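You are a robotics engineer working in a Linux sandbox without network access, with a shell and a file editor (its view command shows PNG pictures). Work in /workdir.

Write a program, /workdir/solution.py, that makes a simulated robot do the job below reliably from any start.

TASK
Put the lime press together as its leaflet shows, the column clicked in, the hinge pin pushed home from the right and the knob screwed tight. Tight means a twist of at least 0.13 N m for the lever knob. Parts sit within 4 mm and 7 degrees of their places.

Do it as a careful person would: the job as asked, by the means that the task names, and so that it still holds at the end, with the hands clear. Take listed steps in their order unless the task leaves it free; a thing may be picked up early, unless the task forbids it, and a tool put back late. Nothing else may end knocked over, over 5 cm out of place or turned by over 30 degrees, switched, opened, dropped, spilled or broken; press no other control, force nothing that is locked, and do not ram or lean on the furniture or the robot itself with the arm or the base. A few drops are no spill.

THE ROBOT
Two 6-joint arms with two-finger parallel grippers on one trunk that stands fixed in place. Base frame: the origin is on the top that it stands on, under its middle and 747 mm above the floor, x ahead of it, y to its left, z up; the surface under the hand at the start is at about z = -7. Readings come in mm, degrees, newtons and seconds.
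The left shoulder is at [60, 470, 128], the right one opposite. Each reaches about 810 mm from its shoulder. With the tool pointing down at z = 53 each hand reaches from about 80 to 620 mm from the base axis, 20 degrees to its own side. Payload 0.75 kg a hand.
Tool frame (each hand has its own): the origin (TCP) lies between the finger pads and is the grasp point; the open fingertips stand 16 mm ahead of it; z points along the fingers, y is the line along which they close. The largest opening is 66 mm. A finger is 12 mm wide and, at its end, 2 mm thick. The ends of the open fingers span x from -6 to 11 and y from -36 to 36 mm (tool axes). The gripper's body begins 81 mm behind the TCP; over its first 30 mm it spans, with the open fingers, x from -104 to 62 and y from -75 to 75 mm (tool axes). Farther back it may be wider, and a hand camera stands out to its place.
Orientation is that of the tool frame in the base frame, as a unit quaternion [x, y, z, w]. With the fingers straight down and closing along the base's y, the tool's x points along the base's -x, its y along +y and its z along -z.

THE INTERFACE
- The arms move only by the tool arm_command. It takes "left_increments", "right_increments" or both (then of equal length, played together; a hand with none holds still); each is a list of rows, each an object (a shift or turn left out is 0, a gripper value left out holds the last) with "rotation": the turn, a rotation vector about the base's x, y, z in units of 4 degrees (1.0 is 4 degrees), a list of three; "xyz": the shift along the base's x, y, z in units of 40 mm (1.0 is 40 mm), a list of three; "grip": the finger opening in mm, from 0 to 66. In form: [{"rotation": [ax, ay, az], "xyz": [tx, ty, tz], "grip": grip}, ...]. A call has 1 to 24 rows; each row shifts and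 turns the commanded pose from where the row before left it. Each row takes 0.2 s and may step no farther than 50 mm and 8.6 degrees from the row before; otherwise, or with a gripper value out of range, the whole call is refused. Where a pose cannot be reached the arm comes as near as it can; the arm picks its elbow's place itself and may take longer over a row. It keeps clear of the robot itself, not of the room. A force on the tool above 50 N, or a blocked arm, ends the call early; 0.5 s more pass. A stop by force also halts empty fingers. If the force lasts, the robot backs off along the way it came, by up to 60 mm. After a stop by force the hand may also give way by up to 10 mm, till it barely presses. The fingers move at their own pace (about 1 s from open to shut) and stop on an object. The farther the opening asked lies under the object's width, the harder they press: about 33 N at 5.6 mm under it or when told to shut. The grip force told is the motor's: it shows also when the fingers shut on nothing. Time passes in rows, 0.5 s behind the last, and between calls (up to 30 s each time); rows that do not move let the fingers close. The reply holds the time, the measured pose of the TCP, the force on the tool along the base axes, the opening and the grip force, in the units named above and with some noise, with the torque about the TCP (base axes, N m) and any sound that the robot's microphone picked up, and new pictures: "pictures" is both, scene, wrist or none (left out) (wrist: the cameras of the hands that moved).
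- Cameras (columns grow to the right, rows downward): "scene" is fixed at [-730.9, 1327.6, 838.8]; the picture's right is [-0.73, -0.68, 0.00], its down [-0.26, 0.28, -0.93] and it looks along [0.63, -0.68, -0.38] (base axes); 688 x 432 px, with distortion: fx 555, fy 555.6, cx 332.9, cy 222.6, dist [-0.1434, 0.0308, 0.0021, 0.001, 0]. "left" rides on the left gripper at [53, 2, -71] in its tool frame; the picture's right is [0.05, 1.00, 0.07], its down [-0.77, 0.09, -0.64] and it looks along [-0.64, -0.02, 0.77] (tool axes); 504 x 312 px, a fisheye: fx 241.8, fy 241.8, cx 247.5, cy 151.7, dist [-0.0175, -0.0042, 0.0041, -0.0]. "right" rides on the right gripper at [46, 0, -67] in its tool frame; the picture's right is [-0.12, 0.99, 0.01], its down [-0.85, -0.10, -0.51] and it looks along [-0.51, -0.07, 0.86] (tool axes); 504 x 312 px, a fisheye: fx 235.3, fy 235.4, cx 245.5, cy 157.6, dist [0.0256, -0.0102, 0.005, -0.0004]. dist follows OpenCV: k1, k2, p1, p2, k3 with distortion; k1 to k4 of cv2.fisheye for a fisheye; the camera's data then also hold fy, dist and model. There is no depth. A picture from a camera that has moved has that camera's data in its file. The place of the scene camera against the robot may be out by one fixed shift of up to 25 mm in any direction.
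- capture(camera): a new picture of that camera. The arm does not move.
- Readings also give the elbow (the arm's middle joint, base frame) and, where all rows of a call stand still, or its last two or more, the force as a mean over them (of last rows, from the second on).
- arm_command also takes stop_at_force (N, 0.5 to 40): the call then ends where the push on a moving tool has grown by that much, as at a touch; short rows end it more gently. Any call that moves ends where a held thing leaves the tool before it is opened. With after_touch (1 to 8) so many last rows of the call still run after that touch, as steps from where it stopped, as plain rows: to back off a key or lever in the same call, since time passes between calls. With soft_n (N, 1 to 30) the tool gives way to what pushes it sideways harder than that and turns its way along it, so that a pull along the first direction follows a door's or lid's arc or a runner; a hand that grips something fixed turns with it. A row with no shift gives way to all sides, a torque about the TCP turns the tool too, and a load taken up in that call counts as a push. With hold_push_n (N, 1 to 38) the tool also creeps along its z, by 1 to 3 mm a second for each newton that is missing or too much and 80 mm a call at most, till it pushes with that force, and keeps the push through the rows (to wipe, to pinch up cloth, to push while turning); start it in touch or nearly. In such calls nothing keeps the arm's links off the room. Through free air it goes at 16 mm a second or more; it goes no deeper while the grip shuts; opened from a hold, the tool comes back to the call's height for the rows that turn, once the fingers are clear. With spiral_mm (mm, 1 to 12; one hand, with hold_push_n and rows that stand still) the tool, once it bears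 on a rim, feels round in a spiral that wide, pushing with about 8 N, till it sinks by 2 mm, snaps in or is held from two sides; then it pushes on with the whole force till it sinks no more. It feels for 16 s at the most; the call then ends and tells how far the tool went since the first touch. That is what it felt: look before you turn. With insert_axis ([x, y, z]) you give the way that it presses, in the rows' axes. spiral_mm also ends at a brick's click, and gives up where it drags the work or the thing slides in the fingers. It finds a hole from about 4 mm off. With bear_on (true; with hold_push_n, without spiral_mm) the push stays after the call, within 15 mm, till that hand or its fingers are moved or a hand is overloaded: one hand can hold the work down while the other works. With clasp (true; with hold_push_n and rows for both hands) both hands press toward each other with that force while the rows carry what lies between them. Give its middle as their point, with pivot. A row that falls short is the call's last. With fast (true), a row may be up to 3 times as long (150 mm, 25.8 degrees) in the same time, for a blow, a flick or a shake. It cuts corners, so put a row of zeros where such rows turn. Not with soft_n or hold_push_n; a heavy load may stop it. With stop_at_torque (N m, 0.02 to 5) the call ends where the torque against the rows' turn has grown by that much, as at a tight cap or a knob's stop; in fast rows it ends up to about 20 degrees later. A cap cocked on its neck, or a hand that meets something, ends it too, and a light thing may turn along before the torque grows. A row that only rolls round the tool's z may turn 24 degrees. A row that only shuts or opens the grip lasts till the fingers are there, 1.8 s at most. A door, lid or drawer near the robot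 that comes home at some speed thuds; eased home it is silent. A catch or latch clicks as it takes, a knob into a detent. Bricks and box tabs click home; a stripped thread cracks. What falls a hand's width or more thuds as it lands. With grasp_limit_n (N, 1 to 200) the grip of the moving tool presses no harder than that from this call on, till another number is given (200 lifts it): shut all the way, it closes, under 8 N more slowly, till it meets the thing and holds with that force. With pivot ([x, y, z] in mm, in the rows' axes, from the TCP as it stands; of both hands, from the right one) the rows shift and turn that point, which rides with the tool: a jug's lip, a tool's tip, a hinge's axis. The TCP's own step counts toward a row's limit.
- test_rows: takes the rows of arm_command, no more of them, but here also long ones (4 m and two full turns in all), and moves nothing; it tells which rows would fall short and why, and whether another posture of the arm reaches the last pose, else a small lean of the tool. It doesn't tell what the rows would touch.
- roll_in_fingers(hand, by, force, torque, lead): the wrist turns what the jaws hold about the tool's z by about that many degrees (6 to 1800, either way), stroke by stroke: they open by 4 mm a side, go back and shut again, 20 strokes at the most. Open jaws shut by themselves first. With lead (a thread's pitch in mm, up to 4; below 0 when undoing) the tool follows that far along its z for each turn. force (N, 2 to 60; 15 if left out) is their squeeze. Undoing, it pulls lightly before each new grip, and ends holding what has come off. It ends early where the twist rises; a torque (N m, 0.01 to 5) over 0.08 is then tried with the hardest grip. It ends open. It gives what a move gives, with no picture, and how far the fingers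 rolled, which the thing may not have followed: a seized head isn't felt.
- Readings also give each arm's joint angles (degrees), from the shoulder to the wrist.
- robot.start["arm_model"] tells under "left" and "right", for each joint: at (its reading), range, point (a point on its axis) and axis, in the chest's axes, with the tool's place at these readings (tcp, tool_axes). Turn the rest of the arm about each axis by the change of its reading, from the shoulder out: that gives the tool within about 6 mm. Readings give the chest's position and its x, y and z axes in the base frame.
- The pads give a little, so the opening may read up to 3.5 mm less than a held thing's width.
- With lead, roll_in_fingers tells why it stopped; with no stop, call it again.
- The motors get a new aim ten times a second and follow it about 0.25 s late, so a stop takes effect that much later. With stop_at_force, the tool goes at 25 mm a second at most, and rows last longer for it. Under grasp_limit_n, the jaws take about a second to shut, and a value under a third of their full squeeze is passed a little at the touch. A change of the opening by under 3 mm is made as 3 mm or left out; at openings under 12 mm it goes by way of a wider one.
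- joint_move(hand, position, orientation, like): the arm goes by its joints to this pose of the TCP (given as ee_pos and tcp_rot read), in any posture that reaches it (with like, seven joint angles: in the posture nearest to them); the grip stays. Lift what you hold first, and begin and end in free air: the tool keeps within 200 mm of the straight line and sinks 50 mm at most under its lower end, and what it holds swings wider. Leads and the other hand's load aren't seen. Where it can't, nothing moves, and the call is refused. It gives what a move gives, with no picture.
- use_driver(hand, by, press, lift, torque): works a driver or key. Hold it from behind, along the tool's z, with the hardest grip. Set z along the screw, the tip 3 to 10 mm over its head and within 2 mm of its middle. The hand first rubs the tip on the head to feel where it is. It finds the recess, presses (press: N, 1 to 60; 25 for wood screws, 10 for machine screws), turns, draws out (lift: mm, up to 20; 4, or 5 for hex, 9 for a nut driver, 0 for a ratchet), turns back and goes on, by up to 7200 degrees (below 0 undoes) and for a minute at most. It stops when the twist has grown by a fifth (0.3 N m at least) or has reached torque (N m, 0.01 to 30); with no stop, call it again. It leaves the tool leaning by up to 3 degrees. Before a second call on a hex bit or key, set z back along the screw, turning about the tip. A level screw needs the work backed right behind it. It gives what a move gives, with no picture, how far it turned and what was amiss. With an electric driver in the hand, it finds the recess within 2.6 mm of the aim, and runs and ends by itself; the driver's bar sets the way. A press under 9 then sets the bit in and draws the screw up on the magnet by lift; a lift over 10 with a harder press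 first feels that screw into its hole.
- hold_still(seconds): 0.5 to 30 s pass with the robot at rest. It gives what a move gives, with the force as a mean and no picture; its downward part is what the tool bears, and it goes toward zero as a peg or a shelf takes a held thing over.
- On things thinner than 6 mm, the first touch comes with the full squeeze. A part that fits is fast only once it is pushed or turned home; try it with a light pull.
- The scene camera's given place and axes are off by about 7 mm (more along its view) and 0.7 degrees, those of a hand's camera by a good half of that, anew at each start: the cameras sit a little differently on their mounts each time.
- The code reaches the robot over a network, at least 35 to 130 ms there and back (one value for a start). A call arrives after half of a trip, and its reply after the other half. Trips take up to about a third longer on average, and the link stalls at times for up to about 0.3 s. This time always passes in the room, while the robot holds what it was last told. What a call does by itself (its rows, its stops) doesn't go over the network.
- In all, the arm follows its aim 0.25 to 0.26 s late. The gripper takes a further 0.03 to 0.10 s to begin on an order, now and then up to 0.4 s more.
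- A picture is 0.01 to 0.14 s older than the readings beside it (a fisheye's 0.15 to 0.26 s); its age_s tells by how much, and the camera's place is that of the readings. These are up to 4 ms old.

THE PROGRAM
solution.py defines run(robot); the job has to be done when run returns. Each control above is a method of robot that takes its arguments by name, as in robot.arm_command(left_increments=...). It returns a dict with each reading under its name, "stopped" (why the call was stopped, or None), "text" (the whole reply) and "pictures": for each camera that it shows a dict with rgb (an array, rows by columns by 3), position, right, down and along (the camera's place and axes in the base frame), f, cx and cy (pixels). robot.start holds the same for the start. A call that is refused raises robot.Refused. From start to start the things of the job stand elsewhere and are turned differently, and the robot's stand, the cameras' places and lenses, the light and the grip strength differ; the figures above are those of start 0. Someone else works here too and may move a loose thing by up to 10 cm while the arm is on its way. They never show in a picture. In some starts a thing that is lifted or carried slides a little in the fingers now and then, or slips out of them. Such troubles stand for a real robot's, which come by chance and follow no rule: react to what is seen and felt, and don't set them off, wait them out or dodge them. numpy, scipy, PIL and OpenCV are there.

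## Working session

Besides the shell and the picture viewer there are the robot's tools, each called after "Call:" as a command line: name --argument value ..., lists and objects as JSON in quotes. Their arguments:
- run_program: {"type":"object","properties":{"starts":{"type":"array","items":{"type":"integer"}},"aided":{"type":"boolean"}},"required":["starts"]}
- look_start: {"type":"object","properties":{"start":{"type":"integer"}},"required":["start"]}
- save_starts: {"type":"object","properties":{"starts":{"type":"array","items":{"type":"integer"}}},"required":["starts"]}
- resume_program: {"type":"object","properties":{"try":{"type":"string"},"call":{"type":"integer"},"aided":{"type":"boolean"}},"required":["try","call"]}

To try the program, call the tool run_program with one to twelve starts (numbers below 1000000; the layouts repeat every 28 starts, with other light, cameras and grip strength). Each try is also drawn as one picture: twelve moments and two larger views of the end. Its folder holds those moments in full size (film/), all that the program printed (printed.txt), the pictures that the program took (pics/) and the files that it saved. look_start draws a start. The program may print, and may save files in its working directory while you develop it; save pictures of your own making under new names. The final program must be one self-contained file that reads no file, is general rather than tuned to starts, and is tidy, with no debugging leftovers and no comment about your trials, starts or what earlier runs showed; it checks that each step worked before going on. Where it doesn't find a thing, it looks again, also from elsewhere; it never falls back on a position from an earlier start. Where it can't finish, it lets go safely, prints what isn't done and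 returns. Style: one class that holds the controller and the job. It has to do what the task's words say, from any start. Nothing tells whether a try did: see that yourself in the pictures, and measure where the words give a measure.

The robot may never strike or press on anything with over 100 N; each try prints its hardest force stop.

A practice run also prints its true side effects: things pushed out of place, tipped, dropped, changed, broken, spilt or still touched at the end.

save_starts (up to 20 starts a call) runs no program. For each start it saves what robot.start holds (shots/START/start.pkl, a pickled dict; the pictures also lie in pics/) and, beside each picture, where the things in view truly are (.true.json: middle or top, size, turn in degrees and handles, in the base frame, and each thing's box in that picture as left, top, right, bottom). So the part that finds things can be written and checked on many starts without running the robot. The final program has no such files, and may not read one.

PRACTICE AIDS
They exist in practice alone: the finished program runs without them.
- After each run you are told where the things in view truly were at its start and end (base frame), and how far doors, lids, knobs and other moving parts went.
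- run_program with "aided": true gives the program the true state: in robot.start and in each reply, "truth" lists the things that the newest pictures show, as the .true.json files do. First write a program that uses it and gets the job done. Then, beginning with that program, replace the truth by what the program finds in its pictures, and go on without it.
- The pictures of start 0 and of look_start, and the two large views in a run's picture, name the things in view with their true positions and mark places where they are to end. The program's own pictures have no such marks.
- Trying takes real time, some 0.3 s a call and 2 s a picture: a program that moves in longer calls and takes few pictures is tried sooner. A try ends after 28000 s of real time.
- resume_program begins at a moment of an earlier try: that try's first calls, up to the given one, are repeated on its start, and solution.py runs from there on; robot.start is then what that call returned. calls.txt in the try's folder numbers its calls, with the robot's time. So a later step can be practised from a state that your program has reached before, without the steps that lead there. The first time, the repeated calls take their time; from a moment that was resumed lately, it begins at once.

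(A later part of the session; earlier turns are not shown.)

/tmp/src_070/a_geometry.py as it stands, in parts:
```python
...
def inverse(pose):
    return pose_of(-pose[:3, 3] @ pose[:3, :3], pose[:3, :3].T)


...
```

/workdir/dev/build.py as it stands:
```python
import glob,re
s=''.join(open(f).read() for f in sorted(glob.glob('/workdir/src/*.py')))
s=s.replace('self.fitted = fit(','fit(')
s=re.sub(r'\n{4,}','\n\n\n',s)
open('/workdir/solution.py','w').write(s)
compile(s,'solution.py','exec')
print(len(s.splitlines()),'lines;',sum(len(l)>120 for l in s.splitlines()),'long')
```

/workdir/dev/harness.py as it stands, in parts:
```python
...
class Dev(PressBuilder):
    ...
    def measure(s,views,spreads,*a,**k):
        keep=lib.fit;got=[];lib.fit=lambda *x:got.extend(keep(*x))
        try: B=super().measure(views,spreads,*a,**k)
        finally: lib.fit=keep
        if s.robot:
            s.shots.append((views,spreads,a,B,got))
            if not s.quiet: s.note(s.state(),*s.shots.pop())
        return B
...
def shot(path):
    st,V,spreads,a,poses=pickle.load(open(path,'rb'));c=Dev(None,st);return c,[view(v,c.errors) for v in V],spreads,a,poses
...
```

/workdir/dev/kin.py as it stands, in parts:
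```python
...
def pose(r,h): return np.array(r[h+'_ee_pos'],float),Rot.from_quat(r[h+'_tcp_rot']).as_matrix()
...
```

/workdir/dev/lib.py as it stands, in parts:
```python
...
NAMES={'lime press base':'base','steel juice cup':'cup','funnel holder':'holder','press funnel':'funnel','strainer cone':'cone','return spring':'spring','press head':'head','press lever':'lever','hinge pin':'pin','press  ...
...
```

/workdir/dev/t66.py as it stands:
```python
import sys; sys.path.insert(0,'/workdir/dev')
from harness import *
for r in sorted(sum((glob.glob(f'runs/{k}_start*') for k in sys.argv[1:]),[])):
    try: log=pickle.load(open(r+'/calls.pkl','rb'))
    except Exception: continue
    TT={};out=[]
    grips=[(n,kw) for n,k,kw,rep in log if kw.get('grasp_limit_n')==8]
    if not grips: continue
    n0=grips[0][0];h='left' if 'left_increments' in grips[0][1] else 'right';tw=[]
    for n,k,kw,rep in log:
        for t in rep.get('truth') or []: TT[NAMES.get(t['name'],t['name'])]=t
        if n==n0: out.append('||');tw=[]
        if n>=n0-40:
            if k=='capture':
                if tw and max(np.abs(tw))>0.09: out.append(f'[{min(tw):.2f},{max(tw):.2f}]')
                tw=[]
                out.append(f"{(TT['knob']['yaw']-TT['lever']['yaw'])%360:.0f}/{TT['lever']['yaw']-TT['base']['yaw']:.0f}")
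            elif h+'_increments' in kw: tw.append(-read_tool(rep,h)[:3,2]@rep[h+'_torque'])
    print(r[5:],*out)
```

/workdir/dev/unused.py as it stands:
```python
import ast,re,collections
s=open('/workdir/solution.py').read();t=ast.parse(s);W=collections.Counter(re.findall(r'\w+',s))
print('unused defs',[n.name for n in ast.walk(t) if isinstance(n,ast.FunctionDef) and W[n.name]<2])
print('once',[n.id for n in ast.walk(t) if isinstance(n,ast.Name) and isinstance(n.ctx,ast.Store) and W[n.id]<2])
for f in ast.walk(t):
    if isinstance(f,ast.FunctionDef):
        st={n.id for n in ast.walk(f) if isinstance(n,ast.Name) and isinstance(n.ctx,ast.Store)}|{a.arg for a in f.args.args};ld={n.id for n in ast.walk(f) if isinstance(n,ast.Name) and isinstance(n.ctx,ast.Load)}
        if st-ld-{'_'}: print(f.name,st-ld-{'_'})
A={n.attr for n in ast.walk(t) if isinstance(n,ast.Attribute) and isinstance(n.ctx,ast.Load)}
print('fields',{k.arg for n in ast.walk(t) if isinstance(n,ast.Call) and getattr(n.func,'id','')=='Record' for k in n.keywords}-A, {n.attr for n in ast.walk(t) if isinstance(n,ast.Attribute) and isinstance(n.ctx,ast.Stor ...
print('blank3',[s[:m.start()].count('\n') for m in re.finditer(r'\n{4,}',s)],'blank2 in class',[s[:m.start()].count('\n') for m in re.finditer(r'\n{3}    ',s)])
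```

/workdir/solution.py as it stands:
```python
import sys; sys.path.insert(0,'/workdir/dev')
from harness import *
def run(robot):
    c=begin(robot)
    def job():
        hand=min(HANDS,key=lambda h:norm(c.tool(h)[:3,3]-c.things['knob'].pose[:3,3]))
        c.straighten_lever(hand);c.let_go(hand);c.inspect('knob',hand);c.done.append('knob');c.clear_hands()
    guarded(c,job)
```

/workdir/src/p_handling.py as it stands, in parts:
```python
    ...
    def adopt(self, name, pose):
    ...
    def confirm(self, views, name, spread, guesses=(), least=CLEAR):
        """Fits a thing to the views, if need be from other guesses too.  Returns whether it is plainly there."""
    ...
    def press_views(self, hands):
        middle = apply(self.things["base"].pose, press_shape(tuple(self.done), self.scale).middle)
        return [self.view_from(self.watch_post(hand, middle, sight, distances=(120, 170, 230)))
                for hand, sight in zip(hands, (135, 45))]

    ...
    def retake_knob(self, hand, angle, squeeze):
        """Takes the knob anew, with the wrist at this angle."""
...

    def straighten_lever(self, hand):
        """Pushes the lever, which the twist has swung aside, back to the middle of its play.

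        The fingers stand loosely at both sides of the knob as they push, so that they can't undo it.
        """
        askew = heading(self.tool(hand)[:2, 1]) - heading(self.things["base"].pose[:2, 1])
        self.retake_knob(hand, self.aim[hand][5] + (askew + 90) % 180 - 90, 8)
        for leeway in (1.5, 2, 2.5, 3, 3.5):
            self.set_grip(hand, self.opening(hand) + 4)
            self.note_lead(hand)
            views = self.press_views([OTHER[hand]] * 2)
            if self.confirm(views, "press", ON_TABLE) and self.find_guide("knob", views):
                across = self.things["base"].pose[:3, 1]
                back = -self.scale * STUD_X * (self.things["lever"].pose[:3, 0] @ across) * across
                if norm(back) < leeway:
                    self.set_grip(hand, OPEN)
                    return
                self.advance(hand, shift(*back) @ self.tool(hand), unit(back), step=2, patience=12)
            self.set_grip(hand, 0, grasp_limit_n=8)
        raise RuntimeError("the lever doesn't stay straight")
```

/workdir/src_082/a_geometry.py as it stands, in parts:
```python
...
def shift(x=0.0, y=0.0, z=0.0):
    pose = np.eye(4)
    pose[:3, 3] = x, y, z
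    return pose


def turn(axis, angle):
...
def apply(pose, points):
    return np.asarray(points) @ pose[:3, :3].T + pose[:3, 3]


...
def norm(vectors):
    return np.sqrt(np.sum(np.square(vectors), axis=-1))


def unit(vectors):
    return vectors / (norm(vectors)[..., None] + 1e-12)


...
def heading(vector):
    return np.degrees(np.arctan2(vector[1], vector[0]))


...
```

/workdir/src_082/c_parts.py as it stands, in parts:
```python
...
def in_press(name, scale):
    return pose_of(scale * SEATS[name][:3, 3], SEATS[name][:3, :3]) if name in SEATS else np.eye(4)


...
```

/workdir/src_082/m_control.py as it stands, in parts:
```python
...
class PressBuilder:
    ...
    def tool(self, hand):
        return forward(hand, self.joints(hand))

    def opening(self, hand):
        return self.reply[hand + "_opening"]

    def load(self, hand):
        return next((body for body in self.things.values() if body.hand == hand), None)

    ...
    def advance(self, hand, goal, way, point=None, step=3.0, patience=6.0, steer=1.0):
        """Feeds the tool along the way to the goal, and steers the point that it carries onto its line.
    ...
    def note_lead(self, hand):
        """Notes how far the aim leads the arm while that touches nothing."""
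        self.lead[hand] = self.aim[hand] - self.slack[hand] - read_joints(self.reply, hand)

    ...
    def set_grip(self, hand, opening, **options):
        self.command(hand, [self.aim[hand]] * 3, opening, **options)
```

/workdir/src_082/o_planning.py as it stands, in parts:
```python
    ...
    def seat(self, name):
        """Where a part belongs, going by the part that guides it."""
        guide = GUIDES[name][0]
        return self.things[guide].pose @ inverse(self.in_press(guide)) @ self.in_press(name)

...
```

```bash
cd /workdir && sed -n 1,66p src/p_handling.py; grep -n "def seat" -B10 -A12 src/*.py | cut -d- -f3- | cut -c1-130; grep -n "^def fit" -A50 src/d_fit.py | cut -d- -f2- | cut -c1-130; grep -n "^def body_of" -A12 src/*.py | cut -d- -f3-
```

```text
    # ------------------------------------------------------------ measuring from close by

    def hands(self):
        return [body_of(hand_shape(round(self.opening(hand))), self.tool(hand)) for hand in HANDS]

    def measure(self, views, spreads, blurs):
        """Fits the named things to the views, as the first view's hand sees them, and returns the fitted copies.

        The name "press" stands for all that has been put together so far, but for what has play in the hinge.
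        """
        bodies, named = [], list(spreads)
        for name, spread in spreads.items():
            known = self.things["base" if name == "press" else name]
            shape, pose, about = known.shape, known.pose, None
            if name == "press":
                rigid = [part for part in self.done if part not in HINGED]
                shape, named = press_shape(tuple(rigid), self.scale), named + rigid
            elif known.hand:
                about, pinch = self.tool(known.hand) @ shift(*PAD), known.pinch.tool @ shift(*PAD)
                pose = about @ from_six(to_six(inverse(about) @ pose @ pinch) * (1, 0, 1, 0, 1, 0)) @ inverse(pinch)
            elif name in self.done:
                about = pose @ shift(*shape.middle)
            bodies.append(body_of(shape, pose, np.array(spread), about, known.hand))
        others = [body for name, body in self.things.items() if name not in named]
        self.fitted = fit(views, bodies, others + self.hands(), blurs, views[0].hand)
        return bodies

    def adopt(self, name, pose):
        if name == "press":
            move = pose @ inverse(self.things["base"].pose)
            for part in self.done:
                self.things[part].pose = move @ self.things[part].pose if part in HINGED else pose @ self.in_press(part)
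        else:
            body = self.things[name]
            body.pose = pose
            if body.hand:
                body.grip = inverse(self.tool(body.hand)) @ pose

    def refit(self, views, spreads, blurs=(6, 3, 1.5)):
        found = self.measure(views, spreads, blurs)
        for name, body in zip(spreads, found):
            self.adopt(name, body.pose)
        return found[0]

    def watch_post(self, hand, point, sight, reserved=(), distances=(40, 70, 110, 160)):
        """A posture in which the hand sees the point along about this heading, clear of the reserved clouds."""
        other, options = OTHER[hand], []
        cloud = np.concatenate([self.obstacles(hand), *(points.T for points in reserved)], axis=1)
        screens = [body for body in (self.hands()[HANDS.index(other)], self.load(other)) if body]
        screens = np.concatenate([apply(body.pose, body.shape.faces) for body in screens])
        for way, tilt, distance in itertools.product(range(0, 360, 15), (0, 15, 30, 45), distances):
            focus = TIP + distance * turn("y", -20)[:3, 2]
            q = joints_for(hand, shift(*point) @ turn("z", way) @ turn("y", -tilt) @ DOWN @ shift(*-focus), 8)
            cost = strain(q) + 8 * np.sin(np.radians(way - sight)) ** 2 + distance / 40 + abs(tilt - 35) / 15
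            options.append((cost, way, q))
        for cost, way, q in sorted(options, key=lambda option: option[0]):
            if cost < np.inf and arm_room(hand, q, OPEN, cloud, self.table) > 28:
                if not hidden(screens, (forward(hand, q) @ self.mount[hand])[:3, 3], point[None] - 20 * UP)[0]:
                    return Record(hand=hand, posture=q, sight=way)
        return Record(hand=hand, posture=PARKED[hand], sight=sight)

    def view_from(self, post):
        self.travel(post.hand, post.posture)
        if self.opening(post.hand) < OPEN - 5:
            self.set_grip(post.hand, OPEN)
        return self.look(post.hand)
    # ------------------------------------------------------------ planning

    def in_press(self, name):
        return in_press(name, self.scale)

src/o_planning.py:6:    def seat(self, name):
        """Where a part belongs, going by the part that guides it."""
        guide = GUIDES[name][0]
        return self.things[guide].pose @ inverse(self.in_press(guide)) @ self.in_press(name)

    def reach(self, hand, name, pose, grip, cloud, seated=False, limit=np.inf):
        """The cost of taking or leaving a part at a pose with a grip, and the part's turn that suits this best."""
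        way = -pose[:3, 0] if seated and name == "pin" else UP
        if seated and name == "pin" and way[1] * np.sign(SHOULDER[hand][1]) < -0.15:
            return np.inf, None  # The arm that backs the press would have to cross this one.
        short = SHORT.get(name, 0) * seated
        lift = self.scale * GUIDES[name][1] + 22 - short if seated else LIFT + 15 * (name == "column")
        poses = [pose @ spin for spin in symmetries(name, self.scale)]
95:def fit(views, bodies, blockers=(), blurs=(4, 2, 1), leader=None):
    """Moves the bodies that have a spread onto the edges in the views, and rates how well all are borne out.

    Each view may be a little off, except against what its own hand holds.  With a leader, things are placed
    as that hand sees them.
    """
    wobble = {hand: np.repeat((0.4, 0.08), 3) * (1 if leader is None else 0.1 if hand == leader else 3)
              for hand in HANDS}
    views = [Record(**{**vars(view), "about": view.pose, "spread": wobble[view.hand]}) for view in views]
    free = [body for body in bodies if body.spread is not None] + views
    starts = [item.pose for item in free]
    slot = {id(item): slice(6 * k, 6 * k + 6) for k, item in enumerate(free)}
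    prior = np.concatenate([item.spread for item in free]) ** -2.0
    state, found = np.zeros(len(prior)), []
    for blur in blurs:
        found = gather_edges(views, bodies, blockers, 2 + 2.5 * blur)
        for softness in blur * np.array([1, 1, 0.85, 0.7, 0.6]):
            normal, drive = np.diag(prior), -prior * state
            for edges in found:
                world, slope, miss, sure = pull_of(edges, softness)
                rows = np.zeros((len(world), len(state)))
                if edges.body.spread is not None:
                    rows[:, slot[id(edges.body)]] = twist_rows(world, slope, edges.body.about)
                if edges.body.hand != edges.view.hand:
                    rows[:, slot[id(edges.view)]] = -twist_rows(world, slope, edges.view.about)
                weighted = rows.T * (edges.weight * sure / ((0.7 + 0.3 * softness) ** 2 + edges.slop ** 2))
                normal, drive = normal + weighted @ rows, drive + weighted @ miss
            state += np.linalg.solve(normal, drive)
            for item, start in zip(free, starts):
                item.pose = item.about @ from_six(state[slot[id(item)]]) @ inverse(item.about) @ start
    for body in bodies:
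        own = [edges for edges in found if edges.body is body]
        body.seen = sum(edges.weight.sum() for edges in own)
        body.support = sum(edges.weight @ pull_of(edges, 0.6)[3] for edges in own) / (body.seen + 3)
    return views

src/d_fit.py:14:def body_of(shape, pose, spread=None, about=None, hand=None):
    """A shape at a pose.  With a spread (three shifts and turns in the frame about) a fit may move it."""
    about = shift(*apply(pose, shape.middle)) if about is None else about
    return Record(shape=shape, pose=pose, spread=spread, about=about, hand=hand, support=0.0, seen=0.0)


def visible_edges(view, body, bodies):
    """The body's edge points that show in a view, with their pixels and normals there."""
    eye = view.pose[:3, 3]
    local, normal, weight, tone, keep = contours(body.shape, apply(inverse(body.pose), eye))
    world = apply(body.pose, local)
    spots = project(view, world)
    shown = sample(view.clear, spots[None], cv2.INTER_NEAREST)[0] > 0 if len(spots) else np.zeros(0, bool)
```

```bash
cd /workdir && cat > dev/t67.py <<'E'
import sys; sys.path.insert(0,'/workdir/dev')
from harness import *
E=[]
for r in sorted(sum((glob.glob(f'runs/{k}_start*') for k in sys.argv[1:]),[])):
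    try: log=pickle.load(open(r+'/calls.pkl','rb'))
    except Exception: continue
    TT={}
    grips=[(n,kw) for n,k,kw,rep in log if kw.get('grasp_limit_n')==8]
    if not grips: continue
    n0=grips[0][0]
    for n,k,kw,rep in log:
        for t in rep.get('truth') or []: TT[NAMES.get(t['name'],t['name'])]=t
        f=f'{r}/v/m{n:04d}b.pkl'
        if n>n0 and k=='capture' and os.path.exists(f):
            c,V,sp,a,poses=shot(f)
            if 'lever' not in sp: continue
            R=turn('z',TT['base']['yaw']-90)[:3,:3];true=((np.array(TT['knob']['centre'])-TT['column']['centre'])@R)[1]
            B=c.things['base'].pose
            head=lambda P:c.scale*STUD_X*(P[:3,0]@B[:3,1])
            stud=lambda P:apply(inverse(B)@P,[c.scale*STUD_X,0,0])[1]
            found=[];both=[]
            for sw in (-4,-2,0,2,4):
                c.adopt('lever',B@turn('z',sw)@c.in_press('lever'));c.adopt('knob',c.seat('knob'))
                found.append(c.measure(V,{'lever':(1,1,1,0.2,1,1)},(3,1.5))[0])
                both.append(c.measure(V,{'knob':ON_STUD},(3,1.5))[0])
            b=max(found,key=lambda x:x.support);kb=max(both,key=lambda x:x.support)
            e=[head(poses[0]),stud(poses[0]),head(b.pose),stud(b.pose),(inverse(B)@kb.pose)[1,3]]
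            E.append(np.array(e)-true)
            print(r[5:],n,f'true {true:.1f} err',E[-1].round(1),f's {b.support:.2f} k {kb.support:.2f}/{kb.seen:.0f}',flush=True)
E=np.array(E);print('mean',E.mean(0),'sd',E.std(0),'max',abs(E).max(0))
E
time python3 dev/t67.py 077 078 083
```

```text
077_start187 1247 true -6.4 err [-0.7 -0.7 -0.6 -0.9 -1.8] s 0.55 k 0.58/26
077_start187 1258 true 1.2 err [-1.5 -1.2 -1.5 -1.5 -1.9] s 0.57 k 0.60/26
077_start188 1114 true 5.9 err [-2.2 -1.5 -3.1 -2.4 -0.8] s 0.54 k 0.61/30
077_start188 1126 true 1.4 err [-0.8 -0.8 -1.2 -1.2 -0.6] s 0.54 k 0.61/30
077_start189 1242 true -6.3 err [-0.5  0.5 -0.4  0.4 -0.3] s 0.54 k 0.67/26
077_start189 1253 true -0.3 err [-1.6 -0.6 -1.2 -0.5 -0.1] s 0.55 k 0.69/27
077_start190 1097 true -0.9 err [-1.  -0.6 -0.9 -0.7  0.2] s 0.58 k 0.62/31
077_start191 1083 true -9.2 err [0.8 1.1 0.2 0.4 3.7] s 0.61 k 0.65/13
077_start191 1096 true -1.1 err [-1.7 -1.3 -0.   0.4  4.1] s 0.61 k 0.66/15
077_start191 1106 true 2.5 err [-1.  -0.8 -1.1 -1.1  2.2] s 0.60 k 0.67/14
077_start192 1224 true 1.6 err [-1.  -0.1 -1.  -0.   1.2] s 0.58 k 0.61/26
077_start193 1139 true -9.6 err [0.1 0.6 0.3 0.6 0.1] s 0.59 k 0.64/26
077_start193 1153 true -1.1 err [-0.4 -0.6 -0.2 -0.6  0.7] s 0.59 k 0.66/26
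077_start194 1348 true 6.9 err [-1.8 -1.  -2.1 -1.8 -0.5] s 0.56 k 0.66/26
077_start194 1360 true 0.5 err [-0.6 -0.5 -1.1 -1.2 -0.8] s 0.57 k 0.68/26
077_start195 1223 true -9.3 err [-0.  -0.1 -0.1 -0.4 -0.8] s 0.55 k 0.59/27
077_start195 1238 true -0.2 err [-1.6 -1.6 -1.3 -1.6 -1.2] s 0.55 k 0.60/25
077_start196 1045 true 5.7 err [-1.4 -0.9 -1.3 -1.  -1.1] s 0.58 k 0.67/28
077_start196 1059 true 2.1 err [-0.3 -0.5 -0.5 -0.8 -0.9] s 0.57 k 0.65/29
077_start197 1048 true 5.9 err [-1.6 -1.5 -1.6 -1.8 -2.1] s 0.56 k 0.68/23
077_start197 1056 true 1.7 err [-0.5 -1.1 -0.8 -1.5 -1.5] s 0.54 k 0.71/26
077_start198 1117 true -11.0 err [1.7 2.3 1.9 2.1 1.6] s 0.56 k 0.70/25
077_start198 1131 true -0.8 err [-1.3 -0.5 -0.8 -0.5  0.4] s 0.55 k 0.68/24
078_start199 1281 true -9.8 err [-0.3  0.8 -0.4  0.7  0.9] s 0.57 k 0.68/27
078_start199 1295 true -0.9 err [-0.4  0.9 -0.2  1.   1.9] s 0.56 k 0.68/25
078_start200 1176 true -5.6 err [-0.6  0.8 -0.6  0.5  1.2] s 0.54 k 0.65/32
078_start200 1185 true 0.2 err [-1.9 -0.5 -1.5 -0.6  1.4] s 0.54 k 0.65/33
078_start201 1102 true 3.8 err [0.5 1.2 0.7 1.  1.2] s 0.58 k 0.59/29
078_start201 1111 true -0.3 err [1.9 1.8 1.9 1.6 1.6] s 0.60 k 0.55/28
078_start202 1015 true -10.5 err [2.5 3.5 2.2 3.  2.7] s 0.54 k 0.60/23
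078_start202 1029 true -1.5 err [0.5 1.8 0.7 1.7 1.5] s 0.53 k 0.60/24
078_start50015 992 true -9.5 err [1.  1.4 0.9 0.9 0.4] s 0.60 k 0.69/26
078_start50015 1002 true 0.7 err [0.6 1.5 0.7 1.1 0.3] s 0.60 k 0.70/26
078_start50016 1133 true -6.1 err [0.7 1.7 0.7 1.2 1.6] s 0.56 k 0.60/32
078_start50016 1144 true 2.9 err [0.2 1.6 0.4 1.2 1.8] s 0.57 k 0.63/32
078_start50016 1154 true -0.1 err [0.6 1.6 0.6 1.1 1.6] s 0.57 k 0.61/32
078_start50017 1088 true -11.0 err [ 0.3  0.9  0.2  0.7 -0.1] s 0.59 k 0.66/26
078_start50017 1102 true -2.0 err [-0.3  0.  -0.4 -0.3  0.8] s 0.60 k 0.66/26
078_start50018 1070 true -8.0 err [ 1.5  1.9 -2.6 -1.2 -0.8] s 0.57 k 0.65/24
078_start50018 1082 true -1.3 err [-1.7 -0.3 -1.8 -0.5  0.1] s 0.57 k 0.65/25
078_start50018 1092 true 2.3 err [-1.9 -0.5 -1.9 -0.7  0. ] s 0.54 k 0.66/24
078_start50019 1131 true -7.1 err [-2.4 -2.  -2.1 -2.1 -2.2] s 0.56 k 0.65/26
078_start50019 1145 true 1.9 err [-4.3 -4.  -4.2 -4.2 -2.5] s 0.56 k 0.60/28
078_start50020 1242 true -6.6 err [-3.1 -3.5 -3.2 -3.6 -2.9] s 0.59 k 0.60/26
078_start50020 1255 true 1.9 err [-2.4 -2.7 -2.3 -2.5 -2.5] s 0.58 k 0.60/25
078_start50022 1140 true -6.7 err [-1.5 -1.  -1.5 -1.5 -1.8] s 0.57 k 0.71/27
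078_start50022 1152 true 1.3 err [-1.4 -0.9 -1.4 -1.4 -1.3] s 0.56 k 0.69/26
083_start191 1100 true -7.8 err [-1.6 -1.7  1.9  1.9  8.5] s 0.58 k 0.61/17
083_start191 1116 true 2.5 err [-5.7 -6.4  1.8  1.5  5.4] s 0.58 k 0.58/16
083_start191 1127 true 4.7 err [0.5 0.2 1.4 1.  4.5] s 0.57 k 0.57/15
083_start191 1140 true -0.6 err [-0.8 -0.6  0.8  0.9  6.8] s 0.60 k 0.60/17
mean [-0.76 -0.27 -0.54 -0.25  0.59] sd [1.47 1.68 1.4  1.46 2.31] max [5.71 6.4  4.23 4.15 8.5 ]
real	0m25.645s
user	0m23.946s
sys	0m0.416s
```

```bash
cd /workdir && python3 - <<'E'
p='src/p_handling.py';s=open(p).read()
old=s[s.index('    def straighten_lever(self, hand):'):]
new='''    def lever_aside(self, hand):
        """The step from the middle of the lever's play to where this hand sees its stud."""
        views, fits = self.press_views([hand] * 2), []
        in_view = self.confirm(views, "press", ON_TABLE)
        for swing in range(-4, 5, 2):
            self.adopt("lever", self.seat("lever") @ turn("z", swing))
            fits += self.measure(views, {"lever": IN_SEAT}, (3, 1.5))
        lever, across = max(fits, key=lambda body: body.support), self.things["base"].pose[:3, 1]
        self.adopt("lever", lever.pose)
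        if not in_view or lever.support < CLEAR:
            raise RuntimeError("the lever doesn't show in its place")
        return self.scale * STUD_X * (lever.pose[:3, 0] @ across) * across

    def straighten_lever(self, hand):
        """Pushes the lever, which the twist has swung aside, back to the middle of its play.

        The fingers stand loosely at both sides of the knob as they push, so that they can't undo it.
        """
        askew = heading(self.tool(hand)[:2, 1]) - heading(self.things["base"].pose[:2, 1])
        self.retake_knob(hand, self.aim[hand][5] + (askew + 90) % 180 - 90, 8)
        for leeway in (1.5, 2, 2.5, 3, 3.5):
            self.set_grip(hand, self.opening(hand) + 4)
            self.note_lead(hand)
            back = -self.lever_aside(OTHER[hand])
            if norm(back) < leeway:
                self.set_grip(hand, OPEN)
                return
            self.advance(hand, shift(*back) @ self.tool(hand), unit(back), step=2, patience=12)
            self.set_grip(hand, 0, grasp_limit_n=8)
        raise RuntimeError("the lever doesn't stay straight")
'''
open(p,'w').write(s.replace(old,new))
E
sed -i "s/{'lever':(1,1,1,0.2,1,1)}/{'lever':IN_SEAT}/; s/;c.adopt('knob',c.seat('knob'))//" dev/t67.py; python3 dev/t67.py 077 078 083 | tail -12
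```

```text
078_start50018 1092 true 2.3 err [-1.9 -0.5 -1.9 -0.6 -0.1] s 0.54 k 0.66/28
078_start50019 1131 true -7.1 err [-2.4 -2.  -2.5 -2.2 -1.9] s 0.56 k 0.66/25
078_start50019 1145 true 1.9 err [-4.3 -4.  -4.2 -4.5 -2.4] s 0.57 k 0.61/28
078_start50020 1242 true -6.6 err [-3.1 -3.5 -2.8 -3.3 -2.7] s 0.59 k 0.61/25
078_start50020 1255 true 1.9 err [-2.4 -2.7 -3.1 -3.5 -2.7] s 0.59 k 0.60/25
078_start50022 1140 true -6.7 err [-1.5 -1.  -1.6 -1.3 -1.4] s 0.58 k 0.71/27
078_start50022 1152 true 1.3 err [-1.4 -0.9 -1.4 -1.5 -1. ] s 0.56 k 0.70/26
083_start191 1100 true -7.8 err [-1.6 -1.7  1.7  2.1 -0.2] s 0.59 k 0.60/16
083_start191 1116 true 2.5 err [ -5.7  -6.4   1.8   1.9 -11.1] s 0.59 k 0.49/28
083_start191 1127 true 4.7 err [  0.5   0.2   1.3   1.4 -12.8] s 0.58 k 0.45/30
083_start191 1140 true -0.6 err [-0.8 -0.6  0.9  1.5 -9. ] s 0.61 k 0.54/16
mean [-0.76 -0.27 -0.57 -0.18 -0.67] sd [1.47 1.68 1.4  1.6  3.08] max [ 5.71  6.4   4.21  4.5  12.81]
```

Call:
resume_program --try "077_start191" --call 1083 --aided true

```text
start 191: the program ran to its end; ended at 1552 s after 44 calls; force stops 0; side effects: none; picture: runs/084_start191/film.png
truly, at the start (base frame, mm): lime press base middle [392.0, -20.0, 41.0], turned -89.0 degrees; steel juice cup middle [533.0, 54.0, 24.0], turned -52.0 degrees; funnel holder middle [416.0, -189.0, 12.0], turned 42.0 degrees; press funnel middle [388.0, 268.0, 18.0], turned 139.0 degrees; strainer cone middle [158.0, -31.0, 17.0], turned 25.0 degrees; return spring middle [277.0, -183.0, 21.0], turned -107.0 degrees; press head middle [410.0, -319.0, 15.0], turned -91.0 degrees; press lever middle [325.0, 120.0, 33.0], turned 125.0 degrees; hinge pin middle [357.0, 342.0, 8.0], turned -147.0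 degrees; press column middle [431.0, 198.0, 90.0], turned -89.0 degrees; lever knob middle [196.0, -95.0, 14.0], turned -90.0 degrees; press parts rack middle [360.0, 163.0, 19.0], turned -93.0 degrees; lime press leaflet middle [650.0, -271.0, 139.0], turned -91.0 degrees; green clay cup middle [309.0, 440.0, 24.0], turned -32.0 degrees
truly, at the end (base frame, mm): lime press base middle [331.0, -47.0, 41.0], turned -29.0 degrees; steel juice cup middle [320.0, -69.0, 35.0], turned -25.0 degrees; funnel holder middle [334.0, -43.0, 96.0], turned -29.0 degrees; press funnel middle [320.0, -69.0, 86.0], turned 96.0 degrees; strainer cone middle [320.0, -69.0, 113.0], turned -37.0 degrees; return spring middle [356.0, -4.0, 131.0], turned -135.0 degrees; press head middle [336.0, -41.0, 167.0], turned -29.0 degrees; press lever middle [320.0, -66.0, 206.0], turned -29.0 degrees; hinge pin middle [358.0, -6.0, 207.0], turned -31.0 degrees; press column middle [355.0, -5.0, 136.0], turned 151.0 degrees; lever knob middle [285.0, -130.0, 231.0], turned 76.0 degrees; green clay cup middle [309.0, 440.0, 24.0], turned -32.0 degrees; yellow clay cup middle [214.0, 498.0, 24.0], turned -63.0 degrees; blue clay cup middle [436.0, 557.0, 24.0], turned -141.0 degrees; press parts rack middle [360.0, 164.0, 19.0], turned -93.0 degrees
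```

```bash
cd /workdir && python3 dev/t66.py 084; python3 dev/build.py && python3 dev/unused.py; cp solution.py dev/solution_085.py; diff dev/solution_081.py solution.py | grep -c '^[<>]'; grep -n "open(\|pickle\|sys\.\|truth" solution.py
```

```text
084_start191 106/-4 106/-4 || 105/-3 105/-3 105/0 105/0 105/0 105/0
2551 lines; 0 long
unused defs ['__init__']
once []
fields {None} set()
blank3 [] blank2 in class []
53
```

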